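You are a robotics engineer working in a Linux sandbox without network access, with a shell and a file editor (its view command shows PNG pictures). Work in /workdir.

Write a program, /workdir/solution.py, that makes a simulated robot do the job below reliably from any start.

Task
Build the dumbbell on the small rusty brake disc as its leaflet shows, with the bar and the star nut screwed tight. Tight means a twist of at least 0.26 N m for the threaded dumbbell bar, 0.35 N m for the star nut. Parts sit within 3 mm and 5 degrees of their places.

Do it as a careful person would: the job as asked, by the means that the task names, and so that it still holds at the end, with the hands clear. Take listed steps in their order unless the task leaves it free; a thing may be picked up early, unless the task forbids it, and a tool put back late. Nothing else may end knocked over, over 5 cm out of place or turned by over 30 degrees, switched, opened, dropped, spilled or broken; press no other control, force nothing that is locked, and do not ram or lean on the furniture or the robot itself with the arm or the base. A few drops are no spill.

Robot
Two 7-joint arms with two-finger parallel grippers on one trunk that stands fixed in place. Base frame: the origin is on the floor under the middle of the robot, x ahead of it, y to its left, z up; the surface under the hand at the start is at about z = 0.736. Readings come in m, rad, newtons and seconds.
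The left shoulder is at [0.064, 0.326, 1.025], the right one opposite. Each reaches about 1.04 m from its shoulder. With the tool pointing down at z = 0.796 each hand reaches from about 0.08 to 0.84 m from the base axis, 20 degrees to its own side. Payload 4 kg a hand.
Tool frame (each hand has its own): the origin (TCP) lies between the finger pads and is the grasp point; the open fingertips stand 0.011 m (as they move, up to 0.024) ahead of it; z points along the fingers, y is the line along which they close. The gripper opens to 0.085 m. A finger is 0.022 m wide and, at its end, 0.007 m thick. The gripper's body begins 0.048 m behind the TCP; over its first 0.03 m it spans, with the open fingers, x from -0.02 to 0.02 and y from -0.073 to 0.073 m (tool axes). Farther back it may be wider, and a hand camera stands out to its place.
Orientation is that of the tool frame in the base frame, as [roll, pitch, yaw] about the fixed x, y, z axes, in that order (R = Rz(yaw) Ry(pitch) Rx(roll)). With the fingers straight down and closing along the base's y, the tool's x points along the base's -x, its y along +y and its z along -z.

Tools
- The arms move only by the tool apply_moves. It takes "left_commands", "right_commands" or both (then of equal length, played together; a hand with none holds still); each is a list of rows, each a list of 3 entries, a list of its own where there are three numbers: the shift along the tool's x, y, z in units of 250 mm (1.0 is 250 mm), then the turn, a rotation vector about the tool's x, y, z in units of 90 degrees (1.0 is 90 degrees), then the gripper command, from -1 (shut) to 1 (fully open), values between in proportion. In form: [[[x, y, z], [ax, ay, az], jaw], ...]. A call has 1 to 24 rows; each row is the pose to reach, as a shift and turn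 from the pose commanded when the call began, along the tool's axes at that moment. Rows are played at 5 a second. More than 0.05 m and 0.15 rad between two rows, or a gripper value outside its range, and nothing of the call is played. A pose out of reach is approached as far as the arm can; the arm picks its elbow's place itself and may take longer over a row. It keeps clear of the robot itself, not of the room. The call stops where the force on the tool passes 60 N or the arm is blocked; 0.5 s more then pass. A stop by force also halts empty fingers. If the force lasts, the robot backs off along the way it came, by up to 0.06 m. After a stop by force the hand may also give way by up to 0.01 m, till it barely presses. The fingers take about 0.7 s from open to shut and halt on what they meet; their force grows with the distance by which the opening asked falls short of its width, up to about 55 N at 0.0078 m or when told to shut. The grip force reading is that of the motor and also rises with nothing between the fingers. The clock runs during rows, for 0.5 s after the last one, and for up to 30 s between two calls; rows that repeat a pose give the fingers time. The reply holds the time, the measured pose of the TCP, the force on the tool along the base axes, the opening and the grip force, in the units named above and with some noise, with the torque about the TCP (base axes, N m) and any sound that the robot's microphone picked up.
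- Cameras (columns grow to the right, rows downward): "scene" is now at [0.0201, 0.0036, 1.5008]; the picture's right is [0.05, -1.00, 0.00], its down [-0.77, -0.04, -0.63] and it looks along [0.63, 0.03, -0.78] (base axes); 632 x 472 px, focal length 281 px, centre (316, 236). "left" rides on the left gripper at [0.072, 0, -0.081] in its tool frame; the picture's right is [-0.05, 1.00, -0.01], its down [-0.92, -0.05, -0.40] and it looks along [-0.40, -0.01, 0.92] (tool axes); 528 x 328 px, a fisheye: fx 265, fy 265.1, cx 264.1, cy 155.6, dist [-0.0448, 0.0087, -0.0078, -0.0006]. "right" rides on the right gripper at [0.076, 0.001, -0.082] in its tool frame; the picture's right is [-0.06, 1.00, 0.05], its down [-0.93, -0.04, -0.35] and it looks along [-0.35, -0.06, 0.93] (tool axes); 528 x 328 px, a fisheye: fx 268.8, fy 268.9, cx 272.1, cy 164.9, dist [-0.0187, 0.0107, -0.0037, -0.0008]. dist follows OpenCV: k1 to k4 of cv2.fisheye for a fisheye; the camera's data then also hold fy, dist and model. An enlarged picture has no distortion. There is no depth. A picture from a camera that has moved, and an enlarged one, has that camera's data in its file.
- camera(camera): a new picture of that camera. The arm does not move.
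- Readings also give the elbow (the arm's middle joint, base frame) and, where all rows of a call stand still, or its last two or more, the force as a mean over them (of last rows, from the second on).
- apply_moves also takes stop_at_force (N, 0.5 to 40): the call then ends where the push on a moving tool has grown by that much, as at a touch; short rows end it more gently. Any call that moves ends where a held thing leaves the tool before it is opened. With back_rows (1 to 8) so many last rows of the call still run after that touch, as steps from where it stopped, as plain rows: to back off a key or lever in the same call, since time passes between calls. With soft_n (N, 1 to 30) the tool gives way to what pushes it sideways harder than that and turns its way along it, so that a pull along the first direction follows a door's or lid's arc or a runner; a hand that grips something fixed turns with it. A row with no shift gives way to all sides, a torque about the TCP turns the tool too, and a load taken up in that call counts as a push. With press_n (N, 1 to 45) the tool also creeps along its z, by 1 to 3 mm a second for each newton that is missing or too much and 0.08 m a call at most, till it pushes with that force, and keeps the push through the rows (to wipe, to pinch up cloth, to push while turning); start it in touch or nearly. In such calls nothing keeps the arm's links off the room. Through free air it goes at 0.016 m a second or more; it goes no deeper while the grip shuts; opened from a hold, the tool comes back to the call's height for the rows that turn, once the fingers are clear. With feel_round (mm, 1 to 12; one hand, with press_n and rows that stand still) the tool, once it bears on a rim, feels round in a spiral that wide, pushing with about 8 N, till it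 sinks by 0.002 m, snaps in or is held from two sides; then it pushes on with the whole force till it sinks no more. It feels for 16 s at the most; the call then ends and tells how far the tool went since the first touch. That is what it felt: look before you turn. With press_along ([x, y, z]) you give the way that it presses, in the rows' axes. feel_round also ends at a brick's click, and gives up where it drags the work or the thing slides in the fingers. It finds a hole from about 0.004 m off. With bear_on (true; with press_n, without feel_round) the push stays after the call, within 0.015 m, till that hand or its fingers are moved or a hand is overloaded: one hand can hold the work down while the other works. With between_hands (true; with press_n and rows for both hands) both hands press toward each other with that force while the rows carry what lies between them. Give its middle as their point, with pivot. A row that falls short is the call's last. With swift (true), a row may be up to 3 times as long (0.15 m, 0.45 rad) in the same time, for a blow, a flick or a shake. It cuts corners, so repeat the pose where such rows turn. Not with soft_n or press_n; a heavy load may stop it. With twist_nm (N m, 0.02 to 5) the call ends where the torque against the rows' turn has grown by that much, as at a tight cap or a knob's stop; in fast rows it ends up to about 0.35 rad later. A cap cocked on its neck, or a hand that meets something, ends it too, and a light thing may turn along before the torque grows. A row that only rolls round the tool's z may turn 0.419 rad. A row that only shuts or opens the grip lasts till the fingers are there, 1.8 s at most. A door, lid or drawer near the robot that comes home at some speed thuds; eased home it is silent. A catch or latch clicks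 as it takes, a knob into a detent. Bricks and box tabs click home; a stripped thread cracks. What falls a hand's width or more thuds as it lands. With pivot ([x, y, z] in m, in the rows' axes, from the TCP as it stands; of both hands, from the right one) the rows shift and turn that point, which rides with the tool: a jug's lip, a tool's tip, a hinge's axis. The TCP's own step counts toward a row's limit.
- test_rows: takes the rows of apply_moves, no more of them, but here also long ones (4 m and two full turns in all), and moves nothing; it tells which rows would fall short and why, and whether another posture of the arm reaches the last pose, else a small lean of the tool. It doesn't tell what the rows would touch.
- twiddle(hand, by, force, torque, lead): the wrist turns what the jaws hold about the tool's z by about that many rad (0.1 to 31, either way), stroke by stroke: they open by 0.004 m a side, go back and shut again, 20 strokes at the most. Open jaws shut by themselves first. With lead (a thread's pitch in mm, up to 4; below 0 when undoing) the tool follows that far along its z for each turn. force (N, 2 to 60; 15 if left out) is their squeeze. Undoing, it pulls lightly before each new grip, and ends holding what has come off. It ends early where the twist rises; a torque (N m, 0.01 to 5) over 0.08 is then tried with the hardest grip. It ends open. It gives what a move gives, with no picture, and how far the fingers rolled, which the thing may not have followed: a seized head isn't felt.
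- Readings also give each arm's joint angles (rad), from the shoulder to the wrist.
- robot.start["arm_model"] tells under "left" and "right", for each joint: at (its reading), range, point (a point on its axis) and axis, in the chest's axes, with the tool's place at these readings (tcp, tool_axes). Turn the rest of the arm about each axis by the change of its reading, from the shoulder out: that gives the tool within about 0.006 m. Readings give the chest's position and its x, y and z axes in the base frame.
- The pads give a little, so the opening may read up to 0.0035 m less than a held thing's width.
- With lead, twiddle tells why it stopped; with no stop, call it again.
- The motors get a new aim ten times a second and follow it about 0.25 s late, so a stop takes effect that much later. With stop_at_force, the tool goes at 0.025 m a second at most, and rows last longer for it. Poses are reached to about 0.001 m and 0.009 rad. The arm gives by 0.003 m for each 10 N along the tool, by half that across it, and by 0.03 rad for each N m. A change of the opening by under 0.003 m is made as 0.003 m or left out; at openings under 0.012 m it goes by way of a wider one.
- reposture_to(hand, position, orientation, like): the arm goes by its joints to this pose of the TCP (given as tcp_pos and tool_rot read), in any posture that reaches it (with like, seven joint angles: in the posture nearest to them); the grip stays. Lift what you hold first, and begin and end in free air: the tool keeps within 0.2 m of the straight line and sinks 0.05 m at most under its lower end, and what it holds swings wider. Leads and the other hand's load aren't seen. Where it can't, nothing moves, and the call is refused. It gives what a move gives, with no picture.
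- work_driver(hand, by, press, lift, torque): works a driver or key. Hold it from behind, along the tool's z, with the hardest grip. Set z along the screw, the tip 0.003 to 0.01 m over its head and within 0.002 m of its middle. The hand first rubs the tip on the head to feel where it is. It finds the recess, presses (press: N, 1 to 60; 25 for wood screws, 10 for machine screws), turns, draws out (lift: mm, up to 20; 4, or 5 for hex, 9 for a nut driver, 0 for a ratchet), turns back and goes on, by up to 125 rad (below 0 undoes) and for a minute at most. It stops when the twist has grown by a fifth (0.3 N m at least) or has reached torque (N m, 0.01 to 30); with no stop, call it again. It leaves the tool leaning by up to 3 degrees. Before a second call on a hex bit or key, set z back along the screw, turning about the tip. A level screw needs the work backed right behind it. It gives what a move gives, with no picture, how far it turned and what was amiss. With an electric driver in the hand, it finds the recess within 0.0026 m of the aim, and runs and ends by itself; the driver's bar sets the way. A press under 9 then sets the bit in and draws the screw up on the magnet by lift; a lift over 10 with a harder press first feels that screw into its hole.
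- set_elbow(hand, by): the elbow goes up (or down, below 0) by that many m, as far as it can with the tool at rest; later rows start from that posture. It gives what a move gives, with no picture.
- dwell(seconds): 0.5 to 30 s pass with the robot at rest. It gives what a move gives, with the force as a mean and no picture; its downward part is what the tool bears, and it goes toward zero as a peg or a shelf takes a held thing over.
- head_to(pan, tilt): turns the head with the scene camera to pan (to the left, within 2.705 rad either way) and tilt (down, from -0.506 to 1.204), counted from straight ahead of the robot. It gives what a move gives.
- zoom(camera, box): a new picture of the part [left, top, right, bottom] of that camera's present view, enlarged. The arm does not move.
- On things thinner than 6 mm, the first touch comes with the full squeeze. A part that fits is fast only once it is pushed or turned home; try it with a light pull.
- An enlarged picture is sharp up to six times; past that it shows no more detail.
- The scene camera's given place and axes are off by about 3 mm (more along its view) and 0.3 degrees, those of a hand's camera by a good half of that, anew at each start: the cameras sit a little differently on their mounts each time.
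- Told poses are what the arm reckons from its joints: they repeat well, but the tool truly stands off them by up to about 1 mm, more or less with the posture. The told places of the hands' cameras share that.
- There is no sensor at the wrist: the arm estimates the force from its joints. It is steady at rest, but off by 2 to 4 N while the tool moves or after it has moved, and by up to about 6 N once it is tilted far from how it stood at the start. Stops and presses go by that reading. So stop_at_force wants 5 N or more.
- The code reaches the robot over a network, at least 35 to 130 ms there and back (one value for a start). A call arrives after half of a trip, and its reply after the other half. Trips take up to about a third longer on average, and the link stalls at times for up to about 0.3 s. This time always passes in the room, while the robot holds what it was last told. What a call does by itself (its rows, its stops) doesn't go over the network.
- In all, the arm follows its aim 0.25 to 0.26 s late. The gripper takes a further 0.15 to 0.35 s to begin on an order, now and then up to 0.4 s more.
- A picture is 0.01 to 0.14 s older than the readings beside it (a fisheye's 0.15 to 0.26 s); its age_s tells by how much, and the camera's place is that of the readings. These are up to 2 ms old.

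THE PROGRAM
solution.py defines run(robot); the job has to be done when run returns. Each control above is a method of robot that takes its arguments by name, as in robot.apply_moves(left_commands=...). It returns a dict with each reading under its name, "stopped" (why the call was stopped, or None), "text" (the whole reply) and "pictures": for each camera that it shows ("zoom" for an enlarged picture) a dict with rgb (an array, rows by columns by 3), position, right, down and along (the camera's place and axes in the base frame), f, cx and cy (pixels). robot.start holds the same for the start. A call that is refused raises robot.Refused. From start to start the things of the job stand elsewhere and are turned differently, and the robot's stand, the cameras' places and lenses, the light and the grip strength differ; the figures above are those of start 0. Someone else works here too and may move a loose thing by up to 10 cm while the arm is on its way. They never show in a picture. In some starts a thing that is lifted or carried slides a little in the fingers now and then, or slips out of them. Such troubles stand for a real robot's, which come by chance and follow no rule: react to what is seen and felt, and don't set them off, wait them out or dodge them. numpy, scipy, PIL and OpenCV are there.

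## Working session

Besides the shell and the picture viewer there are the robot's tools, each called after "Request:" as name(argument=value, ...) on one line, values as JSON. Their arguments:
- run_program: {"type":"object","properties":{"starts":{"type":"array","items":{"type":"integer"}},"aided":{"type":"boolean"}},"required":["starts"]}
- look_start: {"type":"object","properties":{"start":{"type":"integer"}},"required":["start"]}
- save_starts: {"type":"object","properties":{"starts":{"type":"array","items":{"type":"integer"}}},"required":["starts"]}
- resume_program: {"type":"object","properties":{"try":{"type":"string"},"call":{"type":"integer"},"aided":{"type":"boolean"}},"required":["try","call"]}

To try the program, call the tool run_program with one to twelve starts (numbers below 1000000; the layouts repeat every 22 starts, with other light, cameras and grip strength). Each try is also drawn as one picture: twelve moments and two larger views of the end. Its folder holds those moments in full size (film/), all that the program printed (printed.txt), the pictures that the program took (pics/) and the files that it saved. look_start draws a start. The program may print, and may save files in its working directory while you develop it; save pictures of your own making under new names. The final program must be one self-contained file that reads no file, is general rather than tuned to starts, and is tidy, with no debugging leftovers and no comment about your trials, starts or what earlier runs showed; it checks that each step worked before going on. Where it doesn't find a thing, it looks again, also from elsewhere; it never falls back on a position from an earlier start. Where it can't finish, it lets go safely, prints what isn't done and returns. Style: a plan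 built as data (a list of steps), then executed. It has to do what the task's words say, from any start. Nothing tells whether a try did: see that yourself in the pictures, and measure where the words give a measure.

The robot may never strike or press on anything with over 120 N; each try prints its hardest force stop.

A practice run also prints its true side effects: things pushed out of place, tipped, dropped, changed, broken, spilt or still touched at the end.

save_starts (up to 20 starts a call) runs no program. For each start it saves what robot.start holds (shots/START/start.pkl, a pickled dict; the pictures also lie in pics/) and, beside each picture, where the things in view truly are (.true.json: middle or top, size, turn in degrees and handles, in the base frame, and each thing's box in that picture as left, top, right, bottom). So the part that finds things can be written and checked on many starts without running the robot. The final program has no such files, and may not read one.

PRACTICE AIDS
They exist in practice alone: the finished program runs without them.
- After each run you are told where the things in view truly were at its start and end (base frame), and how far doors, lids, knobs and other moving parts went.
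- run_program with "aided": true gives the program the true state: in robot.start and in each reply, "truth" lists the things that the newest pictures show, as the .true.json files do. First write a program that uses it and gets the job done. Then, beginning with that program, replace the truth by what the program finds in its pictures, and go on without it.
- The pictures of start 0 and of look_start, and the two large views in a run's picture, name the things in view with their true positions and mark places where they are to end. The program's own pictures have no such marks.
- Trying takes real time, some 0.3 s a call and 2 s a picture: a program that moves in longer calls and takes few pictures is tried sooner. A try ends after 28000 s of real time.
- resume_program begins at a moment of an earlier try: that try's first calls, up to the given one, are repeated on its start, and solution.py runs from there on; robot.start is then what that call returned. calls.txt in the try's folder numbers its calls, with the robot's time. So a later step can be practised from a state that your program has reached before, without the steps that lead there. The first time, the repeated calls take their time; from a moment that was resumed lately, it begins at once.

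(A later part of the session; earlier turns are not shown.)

```bash
cd /workdir && cat src/a_data.py
```

```text
"""Builds the brake disc dumbbell: screws the bar into the rusty disc, stacks the
parts on it in the leaflet's order and tightens the star nut."""
from contextlib import contextmanager
from dataclasses import dataclass, field, replace
from itertools import islice, product

import cv2
import numpy as np
from scipy.ndimage import distance_transform_edt, map_coordinates, maximum_filter, minimum
from scipy.optimize import minimize
from scipy.spatial.transform import Rotation

PLAN = [
    {"do": "find", "part": "rusty disc"},
    {"do": "fit", "part": "bar", "rests_at": 11.5},
    {"do": "screw", "part": "bar", "rests_at": 6, "torque": 0.26},
    {"do": "fit", "part": "sprocket", "rests_at": 23},
    {"do": "fit", "part": "guard", "rests_at": 47},
    {"do": "fit", "part": "grip", "rests_at": 59},
    {"do": "fit", "part": "guard", "rests_at": 164},
    {"do": "fit", "part": "sprocket", "rests_at": 176},
    {"do": "fit", "part": "grey disc", "rests_at": 191},
    {"do": "fit", "part": "washer", "rests_at": 241},
    {"do": "fit", "part": "star nut", "rests_at": 261},
    {"do": "screw", "part": "star nut", "rests_at": 250, "torque": 0.35},
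]
ATTEMPTS = {"find": 4, "fit": 8, "screw": 4}

UP = np.array([0.0, 0.0, 1.0])
SIDE = {"left": 1, "right": -1}
BENCH_GUESS = 0.74
STEEL_ON_WOOD = (-0.5, -0.15, -0.22)


@dataclass(frozen=True)
class Shape:
    """A round part. Lengths, like the plan's heights, are in kit units (about 1 mm,
    measured at each start) and heights count from the part's foot."""
    tubes: tuple           # solid pieces: inner radius, outer radius, bottom, top
    circles: tuple         # sharp edges: radius, height; the first is the reference
    face: tuple = ()       # rings (radius, height) that show the part's colour
    colour: tuple = ()     # log brightness, red/green and green/blue against the rusty disc
    spread: tuple = ()     # how much each of these may differ
    held_by: tuple = ()    # radius at which it is gripped, height of the fingertips
    tilts: tuple = ()      # leans of the tool that suit it, the best first

    @property
    def radius(self):
        return max(t[1] for t in self.tubes)

    @property
    def height(self):
        return max(t[3] for t in self.tubes)

    @property
    def rims(self):
        return np.vstack([ring(tube[1], z, 24) for tube in self.tubes for z in tube[2:]])


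# At this lean the bar passes in front of the gripper's body and camera.
SLANT = 0.98
ANY_TILT = (0, 0.3, -0.3, 0.6, -0.55, -0.7, -0.85, SLANT, 1.08, 1.2, -1.2, 1.55, -1.55)

SHAPES = {
    "rusty disc": Shape(
        tubes=((58, 85, 24, 29.5), (0, 63, 0, 5), (58, 63, 0, 24), (8.4, 17.7, 0, 19)),
        circles=((84.9, 29.5), (58.2, 29), (17.7, 19), (8.4, 17.5)),
        face=((66, 30), (78, 30)), colour=(0, 0, 0), spread=(0.35, 0.13, 0.17)),
    "grey disc": Shape(
        tubes=((0, 85, 0, 5), (0, 61, 0, 30), (10.5, 18, 30, 50)),
        circles=((17.6, 50), (12.4, 50), (10.5, 48), (61, 30), (85, 5)),
        face=((28, 30), (54, 30), (72, 5), (80, 5)), colour=(-0.05, -0.02, -0.03),
        spread=(0.35, 0.1, 0.12), held_by=(18, 34), tilts=(0, 0.4)),
    "bar": Shape(
        tubes=((0, 8, 0, 13), (0, 30, 13, 17), (0, 10, 17, 243), (0, 8, 243, 259), (0, 6, 259, 261)),
        circles=((30, 17), (6, 261), (8, 259)),
        face=((18, 17), (25, 17)), colour=(-0.77, 0.06, 0.03), spread=(0.35, 0.16, 0.2),
        held_by=(10, 85), tilts=(1.2,)),
    "grip": Shape(
        tubes=((10.5, 16.4, 0, 105),), circles=((16, 105), (12, 105), (10.5, 103.5), (16.2, 0.3)),
        face=((7, 12), (7, 55), (7, 100)), colour=(-1.19, 0.02, 0.02), spread=(0.4, 0.2, 0.25),
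        held_by=(16.5, 50), tilts=(SLANT,)),
    "sprocket": Shape(
        tubes=((10.5, 31, 0, 23.5),), circles=((27, 24), (12, 24), (10.5, 22.5)),
        face=((16, 24), (24, 24)), colour=(-0.48, -0.02, -0.04), spread=(0.28, 0.11, 0.14),
        held_by=(30.7, 3), tilts=(SLANT,)),
    "guard": Shape(
        tubes=((10.5, 27, 0, 12),), circles=((26.7, 12), (12, 12), (10.5, 10.5)),
        face=((16, 12), (22, 12)), colour=(0.05, 1.04, 0.12), spread=(0.45, 0.3, 0.4),
        held_by=(27, 1.5), tilts=(SLANT,)),
    "washer": Shape(
        tubes=((10.5, 24, 0, 9),), circles=((23.6, 9), (12, 9), (10.5, 7.5)),
        face=((15, 9), (20, 9)), colour=(0.3, 0.16, 0.7), spread=(0.45, 0.13, 0.2),
        held_by=(24, 1.2), tilts=(0, 0.5, SLANT)),
    "star nut": Shape(
        tubes=((8.4, 16.3, 0, 20), (15, 29, 6, 20)), circles=((16.5, 20), (10, 20), (8.4, 18.5)),
        face=((12, 20), (15, 20)), colour=(0.15, -0.01, 0), spread=(0.8, 0.1, 0.12),
        held_by=(29, 3), tilts=(0, 0.5, SLANT)),
    "rim": Shape(tubes=((58, 85, 24, 29.5),), circles=((84.9, 29.5), (58.2, 29))),
    "hub": Shape(tubes=((8.4, 17.7, 0, 19),), circles=((17.7, 19), (10, 19), (8.4, 17.5))),
    "bar tip": Shape(tubes=((0, 10, 215, 241.5), (0, 8, 241.5, 259), (0, 6, 259, 261)),
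                     circles=((6.2, 261), (8, 259), (10, 241.5))),
    "flange": Shape(tubes=((0, 30, 13, 17),), circles=(), held_by=(30, 10)),
    "block": Shape(tubes=((0, 57, 0, 30),), circles=()),
}
LEAFLET_HEIGHT = 0.3
BAR_FOOT_IN_BLOCK = 17
HUB_TOP = 19
BAR_TOP = 267
THREAD_PITCH = 2.0
LOBE = np.pi / 3
STROKE = 4 * LOBE
SWING = 0.6
SURE = 0.12                # twist beyond the asked one that outweighs the reading's noise


class Trouble(Exception):
    """A step did not work out."""


@dataclass(eq=False)
class Part:
    kind: str
    foot: np.ndarray       # middle of its lowest face
    unit: float            # metres to a kit unit
    turn: np.ndarray = field(default_factory=lambda: np.eye(3))
    match: float = 0.0     # how well its edges agreed with the picture, 0 to 1
    bar: float = 0.0       # how far the bar reaches up through it
    fallen: bool = False   # whether it lies on its side, leans or rests on another thing

    @property
    def shape(self):
        return SHAPES[self.kind]

    @property
    def middle(self):
        return self.at(self.shape.height / 2)

    @property
    def flipped(self):
        return replace(self, foot=self.at(self.shape.height), turn=self.turn * (1, -1, -1))

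    def near(self, others, distance):
        return any(np.linalg.norm(self.middle - other.middle) < distance for other in others)

    def at(self, height):
        return self.foot + self.turn[:, 2] * height * self.unit

    def place(self, points):
        return self.foot + self.unit * np.asarray(points) @ self.turn.T


# ---------------------------------------------------------------- geometry

def rotation(vector):
    return Rotation.from_rotvec(vector).as_matrix()


def rotation_vector(matrix):
    return Rotation.from_matrix(matrix).as_rotvec()


def leaning(axis):
    """The least rotation that takes the upright to this axis."""
    side = np.cross(UP, axis) + 1e-12
    return rotation(side / np.linalg.norm(side) * np.arctan2(np.linalg.norm(side), axis[2]))


def directions(spacing, lowest, highest):
    """Evenly spread unit vectors whose z lies between the limits."""
    z = np.arange(highest, lowest, -spacing ** 2 / (2 * np.pi))
    angle, out = np.arange(len(z)) * np.pi * (3 - np.sqrt(5)), np.sqrt(1 - z ** 2)
    return np.c_[out * np.cos(angle), out * np.sin(angle), z]


def heading_of(vector):
    return np.arctan2(vector[1], vector[0])


def wrap(angle, period=2 * np.pi):
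    return (angle + period / 2) % period - period / 2


def tool(heading, tilt):
    """Fingers leaning from straight down toward heading, with the camera on the upper side."""
    s, c = np.sin(tilt), np.cos(tilt)
    return rotation(heading * UP) @ np.array([[c, 0, s], [0, -1, 0], [s, 0, -c]])


def ring(radius, height, count):
    angle = np.arange(count) * 2 * np.pi / count
    return np.c_[radius * np.cos(angle), radius * np.sin(angle), np.full(count, float(height))]


def lattice(*axes):
    return np.stack(np.meshgrid(*axes, indexing="ij"), -1)


def fingertip(opening):
    """How far the fingertips stand ahead of the TCP."""
    return np.interp(opening, [0, 0.02, 0.05, 0.07, 0.085], [0.024, 0.0235, 0.020, 0.016, 0.011])


def finger_boxes(opening):
    """Fingers, knuckles and palm as boxes (low corner, high corner) in the tool frame."""
    tip, y = fingertip(opening), opening / 2
    half = [((-0.011, y, tip - 0.008), (0.011, y + 0.007, tip)),
            ((-0.012, y, tip - 0.038), (0.012, y + 0.014, tip - 0.007)),
            ((-0.0195, y, tip - 0.072), (0.0195, y + 0.033, tip - 0.038))]
    mirrored = [((a[0], -b[1], a[2]), (b[0], -a[1], b[2])) for a, b in half]
    return half + mirrored + [((-0.0195, -0.073, -0.105), (0.0195, 0.073, -0.048))]


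SHUT_CORNER = np.array([-0.011, 0, 0.024])
WRIST_BOXES = [((-0.038, -0.038, -0.2), (0.038, 0.038, -0.105)),
               ((-0.056, -0.02, -0.126), (-0.03, 0.02, -0.086)),
               ((0.03, -0.02, -0.126), (0.105, 0.02, -0.083)),
               ((0.03, -0.047, -0.175), (0.08, 0.047, -0.139))]


def hand_points(opening):
    """Points over the surface of the hand, in the tool frame."""
    points = []
    for low, high in finger_boxes(opening) + WRIST_BOXES:
        box = lattice(*[np.linspace(a, b, int((b - a) / 0.012) + 2) for a, b in zip(low, high)])
        points.append(box[((box == low) | (box == high)).any(-1)])
    return np.vstack(points)


def between(start, end, step, turn):
    """Poses along the straight way from start to end, without start itself."""
    shift, spin = end[0] - start[0], rotation_vector(start[1].T @ end[1])
    count = max(1, int(np.ceil(max(np.linalg.norm(shift) / step, np.linalg.norm(spin) / turn))))
    return [(start[0] + shift * i / count, start[1] @ rotation(spin * i / count))
            for i in range(1, count + 1)]
```

```bash
cd /workdir && cat src/b_vision.py
```

```text
# ------------------------------------------------------------------ vision

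class View:
    """A picture with its camera; hand is the (place, axes, opening) of a gripper in front of it."""

    def __init__(self, picture, shift=0.0, hand=None):
        self.picture, self.hand = picture, hand
        self.eye = np.asarray(picture["position"], float) + shift
        self.axes = np.array([picture[k] for k in ("right", "down", "along")], float)
        self.size = np.array(picture["rgb"].shape[1::-1])
        self.known_slopes = {}

    def pixels(self, points):
        c = self.picture
        x, y, z = np.moveaxis((np.asarray(points) - self.eye) @ self.axes.T, -1, 0)
        if c.get("model") == "fisheye":
            off = np.maximum(np.hypot(x, y), 1e-9)
            angle = np.arctan2(off, z)
            gain = angle * np.polyval([*c["dist"][::-1], 1], angle ** 2) / off
        else:
            gain = 1 / np.maximum(z, 1e-6)
        return np.stack([c["cx"] + c["f"] * x * gain, c["cy"] + c.get("fy", c["f"]) * y * gain], -1)

    def pixel_size(self, point):
        return np.linalg.norm(point - self.eye) / self.picture["f"]

    def shows(self, points):
        """Which points lie in the picture and not behind the gripper."""
        uv = self.pixels(points)
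        seen = ((uv > 2) & (uv < self.size - 3)).all(-1)
        if self.hand:
            place, axes, opening = self.hand
            eye = (self.eye - place) @ axes
            rays = (points - self.eye) @ axes + 1e-12
            for low, high in finger_boxes(opening):
                a, b = (np.array(low) - 0.001 - eye) / rays, (np.array(high) + 0.001 - eye) / rays
                enter, leave = np.minimum(a, b).max(-1), np.maximum(a, b).min(-1)
                seen &= ~((enter < leave) & (enter < 1) & (leave > 0))
        return seen

    @staticmethod
    def sample(planes, uv):
        return [map_coordinates(p, [uv[..., 1], uv[..., 0]], order=1) for p in planes]

    def slopes(self, blur):
        """Products of the picture's slopes along its columns and rows."""
        if blur not in self.known_slopes:
            smooth = cv2.GaussianBlur(np.log(self.picture["rgb"].astype("f4") + 12), (0, 0), blur)
            gy, gx = np.gradient(smooth, axis=(0, 1))
            self.known_slopes[blur] = [(a * b).sum(2) * blur ** 2 for a, b in ((gx, gx), (gx, gy), (gy, gy))]
        return self.known_slopes[blur]

    @staticmethod
    def clarity(xx, xy, yy, angle):
        """From 0 to 1, how clearly such slopes make an edge that runs at this angle."""
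        u, v = np.cos(angle), np.sin(angle)
        across = np.abs(xx * v * v - 2 * xy * u * v + yy * u * u)
        strength = np.maximum(np.sqrt(across) - 2 * np.sqrt(np.abs(xx + yy - across)), 0)
        return strength / (strength + 0.08)

    def edge_maps(self, slack):
        """For 24 angles, how clearly an edge runs at that angle within slack of each pixel."""
        near = cv2.getStructuringElement(cv2.MORPH_ELLIPSE, (2 * round(slack) + 1,) * 2)
        return np.array([cv2.dilate(self.clarity(*self.slopes(1.6), a).astype("f4"), near)
                         for a in np.arange(24) * np.pi / 24])

    def strokes(self, points, tangents):
        """Where the points lie in the picture, and at what angles their tangents run."""
        uv = self.pixels(points)
        return uv, heading_of(np.moveaxis(self.pixels(points + 1e-4 * tangents) - uv, -1, 0))

    def edge(self, points, tangents, blur):
        """For each point, how clearly an edge runs along its tangent."""
        uv, angle = self.strokes(points, tangents)
        return self.clarity(*self.sample(self.slopes(blur), uv), angle)

    def colours(self):
        """Log brightness, red over green and green over blue of each pixel."""
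        smooth = cv2.GaussianBlur(self.picture["rgb"].astype("f4"), (0, 0), 0.8)
        r, g, b = np.moveaxis(np.log(smooth + 6), -1, 0)
        return np.dstack([(r + g) / 2, r - g, g - b])

    def hull(self, points):
        """The pixels that lie among these points."""
        corners = cv2.convexHull(self.pixels(points).round().astype("i4"))
        return cv2.fillConvexPoly(np.zeros(self.size[::-1], "u1"), corners, 1) > 0

    def covered(self, parts, margin):
        """The pixels that these parts take up."""
        mask = np.zeros(self.size[::-1], bool)
        for part in parts:
            for _, radius, bottom, top in part.shape.tubes:
                mask |= self.hull(part.place(np.vstack([ring(radius + margin, z, 24) for z in (bottom, top)])))
        return mask


def stitch(pictures):
    """Joins enlarged pictures of one camera at rest into a single one."""
    first = pictures[0]
    sizes = [np.array(p["rgb"].shape[1::-1]) for p in pictures]
    centres = [np.array([p["cx"], p["cy"]]) for p in pictures]
    gains = [first["f"] / p["f"] for p in pictures]
    centre = np.max([c * g for c, g in zip(centres, gains)], 0)
    size = (centre + np.max([(s - c) * g for s, c, g in zip(sizes, centres, gains)], 0)).astype(int)
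    rgb = np.zeros((size[1], size[0], 3), "u1")
    for picture, own, gain in zip(pictures, centres, gains):
        cv2.warpAffine(picture["rgb"], np.c_[gain * np.eye(2), centre - gain * own], tuple(size.tolist()),
                       dst=rgb, borderMode=cv2.BORDER_TRANSPARENT)
    return dict(first, rgb=rgb, cx=centre[0], cy=centre[1])


def climb(merit, start, step):
    """The nearest peak of merit."""
    simplex = start + np.vstack([np.zeros(len(start)), step * np.eye(len(start))])
    options = {"initial_simplex": simplex, "xatol": step / 30, "fatol": 1e-3}
    return minimize(lambda x: -merit(x), start, method="Nelder-Mead", options=options).x


def line(start, end, count):
    """Points and tangents along the middle of a straight edge."""
    start, span = np.array(start, float), np.subtract(end, start)
    share = np.linspace(0.12, 0.88, count)[:, None]
    return start + span * share, np.tile(span / np.linalg.norm(span), (count, 1))


def joined(edges):
    return np.vstack([e[0] for e in edges]), np.vstack([e[1] for e in edges])


def camera_error(picture, place, axes):
    """How far a hand's camera sits off its told place (tool axes), from the fully open pads."""
    x, inner, outer, tip, back = 0.0107, 0.04255, 0.0492, 0.0108, -0.0255
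    ends = [((x, inner, back), (x, inner, tip)), ((-x, inner, back), (-x, inner, tip)),
            ((x, outer, back), (x, outer, tip)), ((x, inner, tip), (-x, inner, tip)),
            ((x, inner, back), (-x, inner, back)), ((x, inner, back), (x, outer, back)),
            ((x, inner, tip - 0.0016), (x, outer, tip - 0.0016))]
    points, tangents = joined([line(np.multiply(a, (1, s, 1)), np.multiply(b, (1, s, 1)), 10)
                               for a, b in ends for s in (1, -1)])
    view = View(picture)

    def merit(error, blur=0.8):
        return view.edge(place + (points - error[..., None, :]) @ axes.T, tangents @ axes.T, blur).mean(-1)

    trials = lattice(*[np.arange(-n, n + 1) * 0.001 for n in (5, 5, 8)]).reshape(-1, 3)
    error = climb(merit, trials[merit(trials, 1.8).argmax()], 0.0005)
    return error, merit(error)


def lobe_edges(*heights):
    """Ridges of the star nut's six rounded lobes, at these heights and between them."""
    root, end, side = 17.5, 27.8, 3.1
    ends = [((root, y, z), (end, y, z)) for z in heights for y in (side, -side)]
    ends += [((end, -side, z), (end, side, z)) for z in heights]
    ends += [((end, y, a), (end, y, b)) for a, b in zip(heights, heights[1:]) for y in (side, -side)]
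    return [line(turn @ a, turn @ b, 5) for turn in rotation(np.arange(6)[:, None] * LOBE * UP) for a, b in ends]


def outline(part, view):
    """Points and tangents, in the part's own frame, of the edges that this view can see."""
    shape, eye = part.shape, (view.eye - part.foot) @ part.turn / part.unit
    facing = (eye[2] - shape.height / 2) * part.unit / np.linalg.norm(view.eye - part.middle)
    sideways, nut = part.fallen and abs(facing) < 0.6, part.kind == "star nut"
    circles, tubes, edges = list(shape.circles), shape.tubes[:1] if nut else shape.tubes, []
    if part.fallen and part.kind != "bar":
        circles = [(r, z if facing > 0 else shape.height - z) for r, z in circles if abs(facing) > 0.3]
    for radius, height in circles + [(tube[1], z) for tube in tubes for z in tube[2:] if sideways]:
        points = ring(radius, height, 40 + int(radius))
        edges.append((points, np.cross(UP, points) / radius))
    for _, radius, bottom, top in tubes:
        if (sideways or top - bottom > 1.4 * radius) and np.hypot(*eye[:2]) > 1.2 * radius:
            for sign in (1, -1):
                angle = heading_of(eye) + sign * np.arccos(radius / np.hypot(*eye[:2]))
                x, y = radius * np.cos(angle), radius * np.sin(angle)
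                edges.append(line((x, y, bottom), (x, y, top), 4 + int((top - bottom) / (2 if sideways else 4))))
    if nut and abs(part.turn[2, 2]) < 0.9:
        edges += lobe_edges(7.5, 18)
    points, tangents = joined(edges)
    rays = (eye - points) / np.linalg.norm(eye - points, axis=1, keepdims=True)
    march = points + np.geomspace(1, 260, 50)[:, None, None] * rays
    out, z = np.hypot(march[..., 0], march[..., 1]), march[..., 2]
    solid = not nut or (out < 16) | (out < 27) & (abs(z - 12.8) < 4.7) & (abs(wrap(heading_of(march.T).T, LOBE)) < 0.12)
    seen = view.shows(part.place(points))
    for inner, outer, bottom, top in shape.tubes + ((0, 9.5, 0, part.bar),):
        seen &= ~(solid & (out > inner + 1.5) & (out < outer - 0.5) & (z > bottom) & (z < top - 0.3)).any(0)
    return points[seen], tangents[seen]


def fit(view, part, reach, depth=0.0, lean=None):
    """The part where its edges lie in the picture: within reach across its axis, within
    depth along the line of sight and, if lean gives an axis, turned about that."""
    height = part.shape.circles[0][1]
    pixel = view.pixel_size(part.at(height))
    step = max(pixel, reach / 12, 0.0004)
    sight = (part.at(height) - view.eye) / np.linalg.norm(part.at(height) - view.eye)
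    ways = np.array([part.turn[:, 0], part.turn[:, 1]] + ([sight] if depth else []))
    limits = np.array([reach, reach, depth][:len(ways)])

    def moved(x):
        turn = rotation(lean * x[-1] * 20) @ part.turn if len(x) > len(ways) else part.turn
        foot = part.at(height) + x[:len(ways)] @ ways - turn[:, 2] * height * part.unit
        return replace(part, foot=foot, turn=turn)

    def refine(x, blur):
        points, tangents = outline(moved(x), view)
        if len(points) < 20:
            return x, 0.0

        def merit(y):
            trial = moved(y)
            doubt = 0.02 * np.sum((y[:len(ways)] / limits) ** 4) + 400 * np.sum(y[len(ways):] ** 2)
            return view.edge(trial.place(points), tangents @ trial.turn.T, blur).mean() - doubt

        x = climb(merit, x, blur * pixel)
        return x, merit(x)

    points, tangents = outline(part, view)
    if len(points) < 20:
        return replace(part, match=0.0)
    across = np.arange(-reach, reach + step / 2, step)
    trials = lattice(across, across, *([np.linspace(-depth, depth, 7)[1:-1]] if depth else []))
    coarse = round(max(1.0, 0.8 * step / pixel), 1)
    scores = view.edge(part.place(points) + (trials @ ways)[..., None, :], tangents @ part.turn.T, coarse).mean(-1)
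    peaks = scores == maximum_filter(scores, 3)
    results = []
    for x in trials[peaks][np.argsort(-scores[peaks])[:3]]:
        if lean is not None:
            x = np.append(x, 0.0)
        if coarse > 1.5:
            x, _ = refine(x, coarse)
        results.append(refine(x, 1.0))
    x, match = max(results, key=lambda r: r[1])
    return replace(moved(x), match=match)


def fit_any_way(views, part, middles, bench_height):
    """The part in the poses that agree best with the views, however it is turned,
    with its middle near one of the given points or standing on the bench below one."""
    half = part.shape.height / 2 * part.unit
    size = max(half, part.shape.radius * part.unit)
    maps = {slack: [view.edge_maps(slack / view.pixel_size(part.foot)) for view in views] for slack in (0.0017, 0.0007)}

    def posed(middle, axis):
        turn = leaning(axis) @ rotation((heading_of(axis) + np.pi / 2) * UP)
        return replace(part, foot=middle - half * turn[:, 2], turn=turn)

    def scan(axis, spots, slack):
        """The part with this axis at the best of these spots."""
        trial, score = posed(spots.mean(0), axis), 0.0
        for view, edges in zip(views, maps[slack]):
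            points, tangents = outline(trial, view)
            uv, angle = view.strokes(trial.place(points), tangents @ trial.turn.T)
            shifts = (view.pixels(spots) - view.pixels(trial.middle))[:, None]
            u, v = np.clip(uv + shifts, 0, view.size - 1).round().astype(int).T
            score += edges[(angle[:, None] / np.pi * 24).round().astype(int) % 24, v, u].sum(0) / max(len(u), 60)
        score -= trial.place(part.shape.rims)[:, 2].min() + spots[:, 2] - trial.middle[2] < bench_height - 0.005
        return replace(posed(spots[score.argmax()], axis), match=score.max())

    def polish(start):
        edges = [(view, *outline(start, view)) for view in views]

        def moved(x):
            turn = start.turn @ leaning((x[3], x[4], size))
            return replace(start, foot=start.middle + x[:3] - half * turn[:, 2], turn=turn)

        def merit(x):
            trial = moved(x)
            clear = [view.edge(trial.place(points), tangents @ trial.turn.T, 1.3) for view, points, tangents in edges]
            return np.mean([c.sum() / max(len(c), 60) for c in clear]) - 0.02 * np.sum((x / 0.006) ** 4)

        x = climb(merit, np.zeros(5), 0.001)
        return replace(moved(x), match=merit(x))

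    def best(poses, count):
        return sorted(poses, key=lambda p: -p.match)[:count]

    lowest, highest = {"bar": (-0.3, 0.35), "grey disc": (0.85, 1), "star nut": (-1, 1)}.get(part.kind, (0, 1))
    poses = best([scan(axis, middles, 0.0017) for axis in directions(0.005 / size, lowest, highest)], 15)
    poses.append(scan(UP, middles * (1, 1, 0) + (bench_height + half) * UP, 0.0017))
    near = lattice(*[np.arange(-3, 4) * step for step in (0.001, 0.001, 0.002)]).reshape(-1, 3)
    leans = np.vstack([UP, ring(0.0025, size, 5)])
    poses = best([best([scan(p.turn @ lean, p.middle + near, 0.0007) for lean in leans], 1)[0] for p in poses], 8)
    return best([with_lobes(views, polish(polish(p))) for p in poses], 8)


def with_lobes(views, nut):
    """A star nut turned so that its x runs along one of its six lobes; other parts as they are.
    The lobes are flush with its top, which tells whether a fallen nut is upside down."""
    if nut.kind != "star nut" or abs(nut.turn[2, 2]) < 0.9:
        return nut
    ridges = {True: joined(lobe_edges(19)), False: joined(lobe_edges(7))}

    def merit(trial):
        points, tangents = ridges[trial.turn[2, 2] > 0]
        return sum(view.edge(trial.place(points), tangents @ trial.turn.T,
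                             round(max(1.0, 0.0005 / view.pixel_size(nut.foot)), 1)).mean() for view in views)

    return max((replace(way, turn=way.turn @ rotation(angle * UP)) for way in [nut] + [nut.flipped] * nut.fallen
                for angle in np.radians(np.arange(60))), key=merit)


class Bench:
    """What one wide view shows on the bench top."""
    CELL = 0.004
    XS, YS = np.arange(0.24, 0.96, CELL), np.arange(-0.62, 0.62, CELL)

    def __init__(self, view, height, unit, rusty_disc=None):
        self.view, self.unit, self.colours = view, unit, view.colours()
        self.cells = lattice(self.XS, self.YS, [height])[:, :, 0]
        x, y = self.cells[..., 0], self.cells[..., 1]
        middle = (x > 0.33) & (x < 0.72)
        wood = self.usual(self.cells[middle & (y > -0.35) & (y < 0.3)], np.median(self.colours, axis=(0, 1)))
        neighbour = self.usual(self.cells[middle & (y > 0.48)], wood)
        self.steel = wood + STEEL_ON_WOOD
        if rusty_disc:
            self.steel[1:] = self.usual(rusty_disc.place(ring(72, 30, 90)), self.steel)[1:]
        self.wood, other = (self.likeness(c - (0.1, 0, 0), (0.35, 0.1, 0.12)) for c in (wood, neighbour))
        self.bare = np.maximum(self.wood, other * view.hull(self.cells[(y > 0.28) & (x < 0.8)]))

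    def usual(self, points, default):
        """The colour that prevails at these points."""
        uv = self.view.pixels(points[self.view.shows(points)])
        return np.median(View.sample(np.moveaxis(self.colours, -1, 0), uv), axis=1) if len(uv) > 30 else default

    def likeness(self, colour, spread):
        return np.exp(-0.5 * (((self.colours - colour) / spread) ** 2).sum(-1)).astype("f4")

    def layer(self, image, height=0.0):
        """The image's value at this height over each cell."""
        return View.sample([image.astype("f4")], self.view.pixels(self.cells + UP * height * self.unit))[0]

    def mean_over(self, image, rings, lift):
        """For a part standing at each cell, the image's mean over rings round its axis."""
        total = 0.0
        for radius, height in rings:
            spots = (ring(radius * self.unit / self.CELL, 0, 90)[:, :2]).round().astype(int)
            kernel = np.zeros((2 * np.abs(spots).max() + 1,) * 2, "f4")
            np.add.at(kernel, tuple((spots + len(kernel) // 2).T), 1 / len(spots))
            total = total + cv2.filter2D(self.layer(image, height + lift), -1, kernel,
                                         borderType=cv2.BORDER_CONSTANT)
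        return total / len(rings)

    def find(self, kind, count, known, likely=None, barred=()):
        """Up to count upright parts of a kind, the clearest first, besides the known and the barred ones.
        Outside the likely cells a part must show more clearly, and must be on the wooden bench."""
        shape = SHAPES[kind]
        lift, around = (BAR_FOOT_IN_BLOCK, 70) if kind == "bar" else (0, shape.radius + 16)
        free = ~self.view.covered(known, 2)
        colour = self.mean_over(self.likeness(self.steel + shape.colour, shape.spread) * free, shape.face, lift)
        colour -= 0.5 * self.mean_over(self.bare, shape.face, lift)
        wood, bare, whole = (self.mean_over(a * free, [(around, 8)], 0) for a in (self.wood, self.bare, 1.0))
        ground, weight = (wood, 1.0) if likely is None else (np.where(likely, bare, wood), 0.4 + 0.6 * likely)
        score = colour * np.clip(ground / (whole + 0.05) / 0.45, 0, 1) * weight
        for other in [*known, *barred]:
            apart = np.linalg.norm(self.cells[..., :2] - other.foot[:2], axis=-1)
            score[apart < 0.72 * (other.shape.radius + shape.radius) * self.unit] = 0
        peaks = (score == maximum_filter(score, 11)) & (score > 0.12)
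        found = []
        for i in np.argsort(-score[peaks])[:12]:
            guess = Part(kind, self.cells[peaks][i] + UP * lift * self.unit, self.unit)
            part = fit(self.view, guess, 0.024 if max(shape.radius, shape.height) > 50 else 0.009)
            part.match *= np.sqrt(score[peaks][i])
            same = [p for p in found if np.linalg.norm(part.foot - p.foot) < 1.7 * shape.radius * self.unit]
            if part.match > max([0.1] + [p.match for p in same]):
                found = sorted([p for p in found if p not in same] + [part], key=lambda p: -p.match)
            if sum(p.match > 0.45 for p in found) >= count:
                break
        return found[:count]

    def changes(self, earlier):
        """The pixels that differ from an earlier view of the same camera."""
        change = self.colours - earlier.colours
        change = np.linalg.norm((change - np.median(change, axis=(0, 1))) * (1, 2, 2), axis=-1)
        return cv2.medianBlur(change.astype("f4"), 5) > 0.25

    def patches(self, mask, kind):
        """The inner cells of each thing within the mask that may be a part of this kind, the likeliest first."""
        shape = SHAPES[kind]
        cells = ((self.layer(mask & (self.bare < 0.15)) > 0.5) & (self.cells[..., 0] < 0.9)).astype("u1")
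        cells = cv2.morphologyEx(cells, cv2.MORPH_OPEN, np.ones((2, 2), "u1"))
        cells = cv2.morphologyEx(cells, cv2.MORPH_CLOSE, np.ones((7, 7), "u1"))
        things = cv2.connectedComponents(cells)[1]
        colour = self.layer(self.likeness(self.steel + shape.colour, np.multiply(shape.spread, (2.5, 1.5, 1.5))))
        areas, depth = np.bincount(things.ravel(), (colour * cells).ravel()), distance_transform_edt(cells)
        return [self.cells[(things == i) & (depth > 0.35 * depth[things == i].max())]
                for i in np.argsort(-areas)[:3] if areas[i] > 12]

    def shows(self, part):
        """Whether a part is to be seen at its place, by its edges and its colour."""
        shape = part.shape
        face = self.view.pixels(part.place(np.vstack([ring(r, z, 24) for r, z in shape.face])))
        colour = View.sample([self.likeness(self.steel + shape.colour, shape.spread)], face)[0].mean()
        return fit(self.view, part, 0.003).match * np.sqrt(colour) > 0.16

    def clutter(self, built, loose, before):
        """For each cell, how tall a thing that is no part of the kit could stand there.
        What the dumbbell or a fallen part hides counts as it was before."""
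        hidden = self.view.covered(built + [p for p in loose if p.fallen], 9)
        taken = (self.layer(self.bare) < 0.15) & (self.cells[..., 0] > 0.36)
        taken = np.where(self.layer(hidden) > 0.5, before > 0, taken)
        taken &= self.layer(self.view.covered([p for p in loose if not p.fallen], 9)) < 0.5
        taken = cv2.morphologyEx(taken.astype("u1"), cv2.MORPH_OPEN, np.ones((3, 3), "u1"))
        taken = cv2.morphologyEx(taken, cv2.MORPH_CLOSE, np.ones((5, 5), "u1"))
        # Thin spikes do not show, so a thing counts as tall as it is long, outward and in depth.
        count, things = cv2.connectedComponents(taken)
        outward = np.abs(self.cells[..., 1])
        nearest = minimum(outward, things, range(count))[things]
        heights = (np.minimum(0.035 + outward - nearest, 0.17) * taken).astype("f4")
        behind = np.full(len(self.YS), LEAFLET_HEIGHT)
        for i in reversed(range(len(self.XS))):
            behind = np.minimum(behind + self.CELL, LEAFLET_HEIGHT) * taken[i]
            heights[i] = np.maximum(heights[i], behind)
        # The kit's leaflet, at the back of the bench, leans away.
        leaflet = (heights > 0.99 * LEAFLET_HEIGHT) & (outward < 0.25) & ~taken[self.XS < 0.76][-1]
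        return np.where(leaflet, np.minimum(1.8 * self.CELL * np.cumsum(leaflet, 0), heights), heights).astype("f4")


def find_rusty_disc(view):
    """The rusty disc and a first measure of the kit's size, or None."""
    found = [part for unit in (0.00091, 0.00097, 0.00103, 0.00109)
             for part in Bench(view, BENCH_GUESS, unit).find("rusty disc", 1, [])]
    if not found:
        return None
    best = max(found, key=lambda p: p.match)
    sizes = [fit(view, replace(best, unit=best.unit * k), 0.005) for k in np.arange(0.96, 1.045, 0.01)]
    return max(sizes, key=lambda p: p.match)
```

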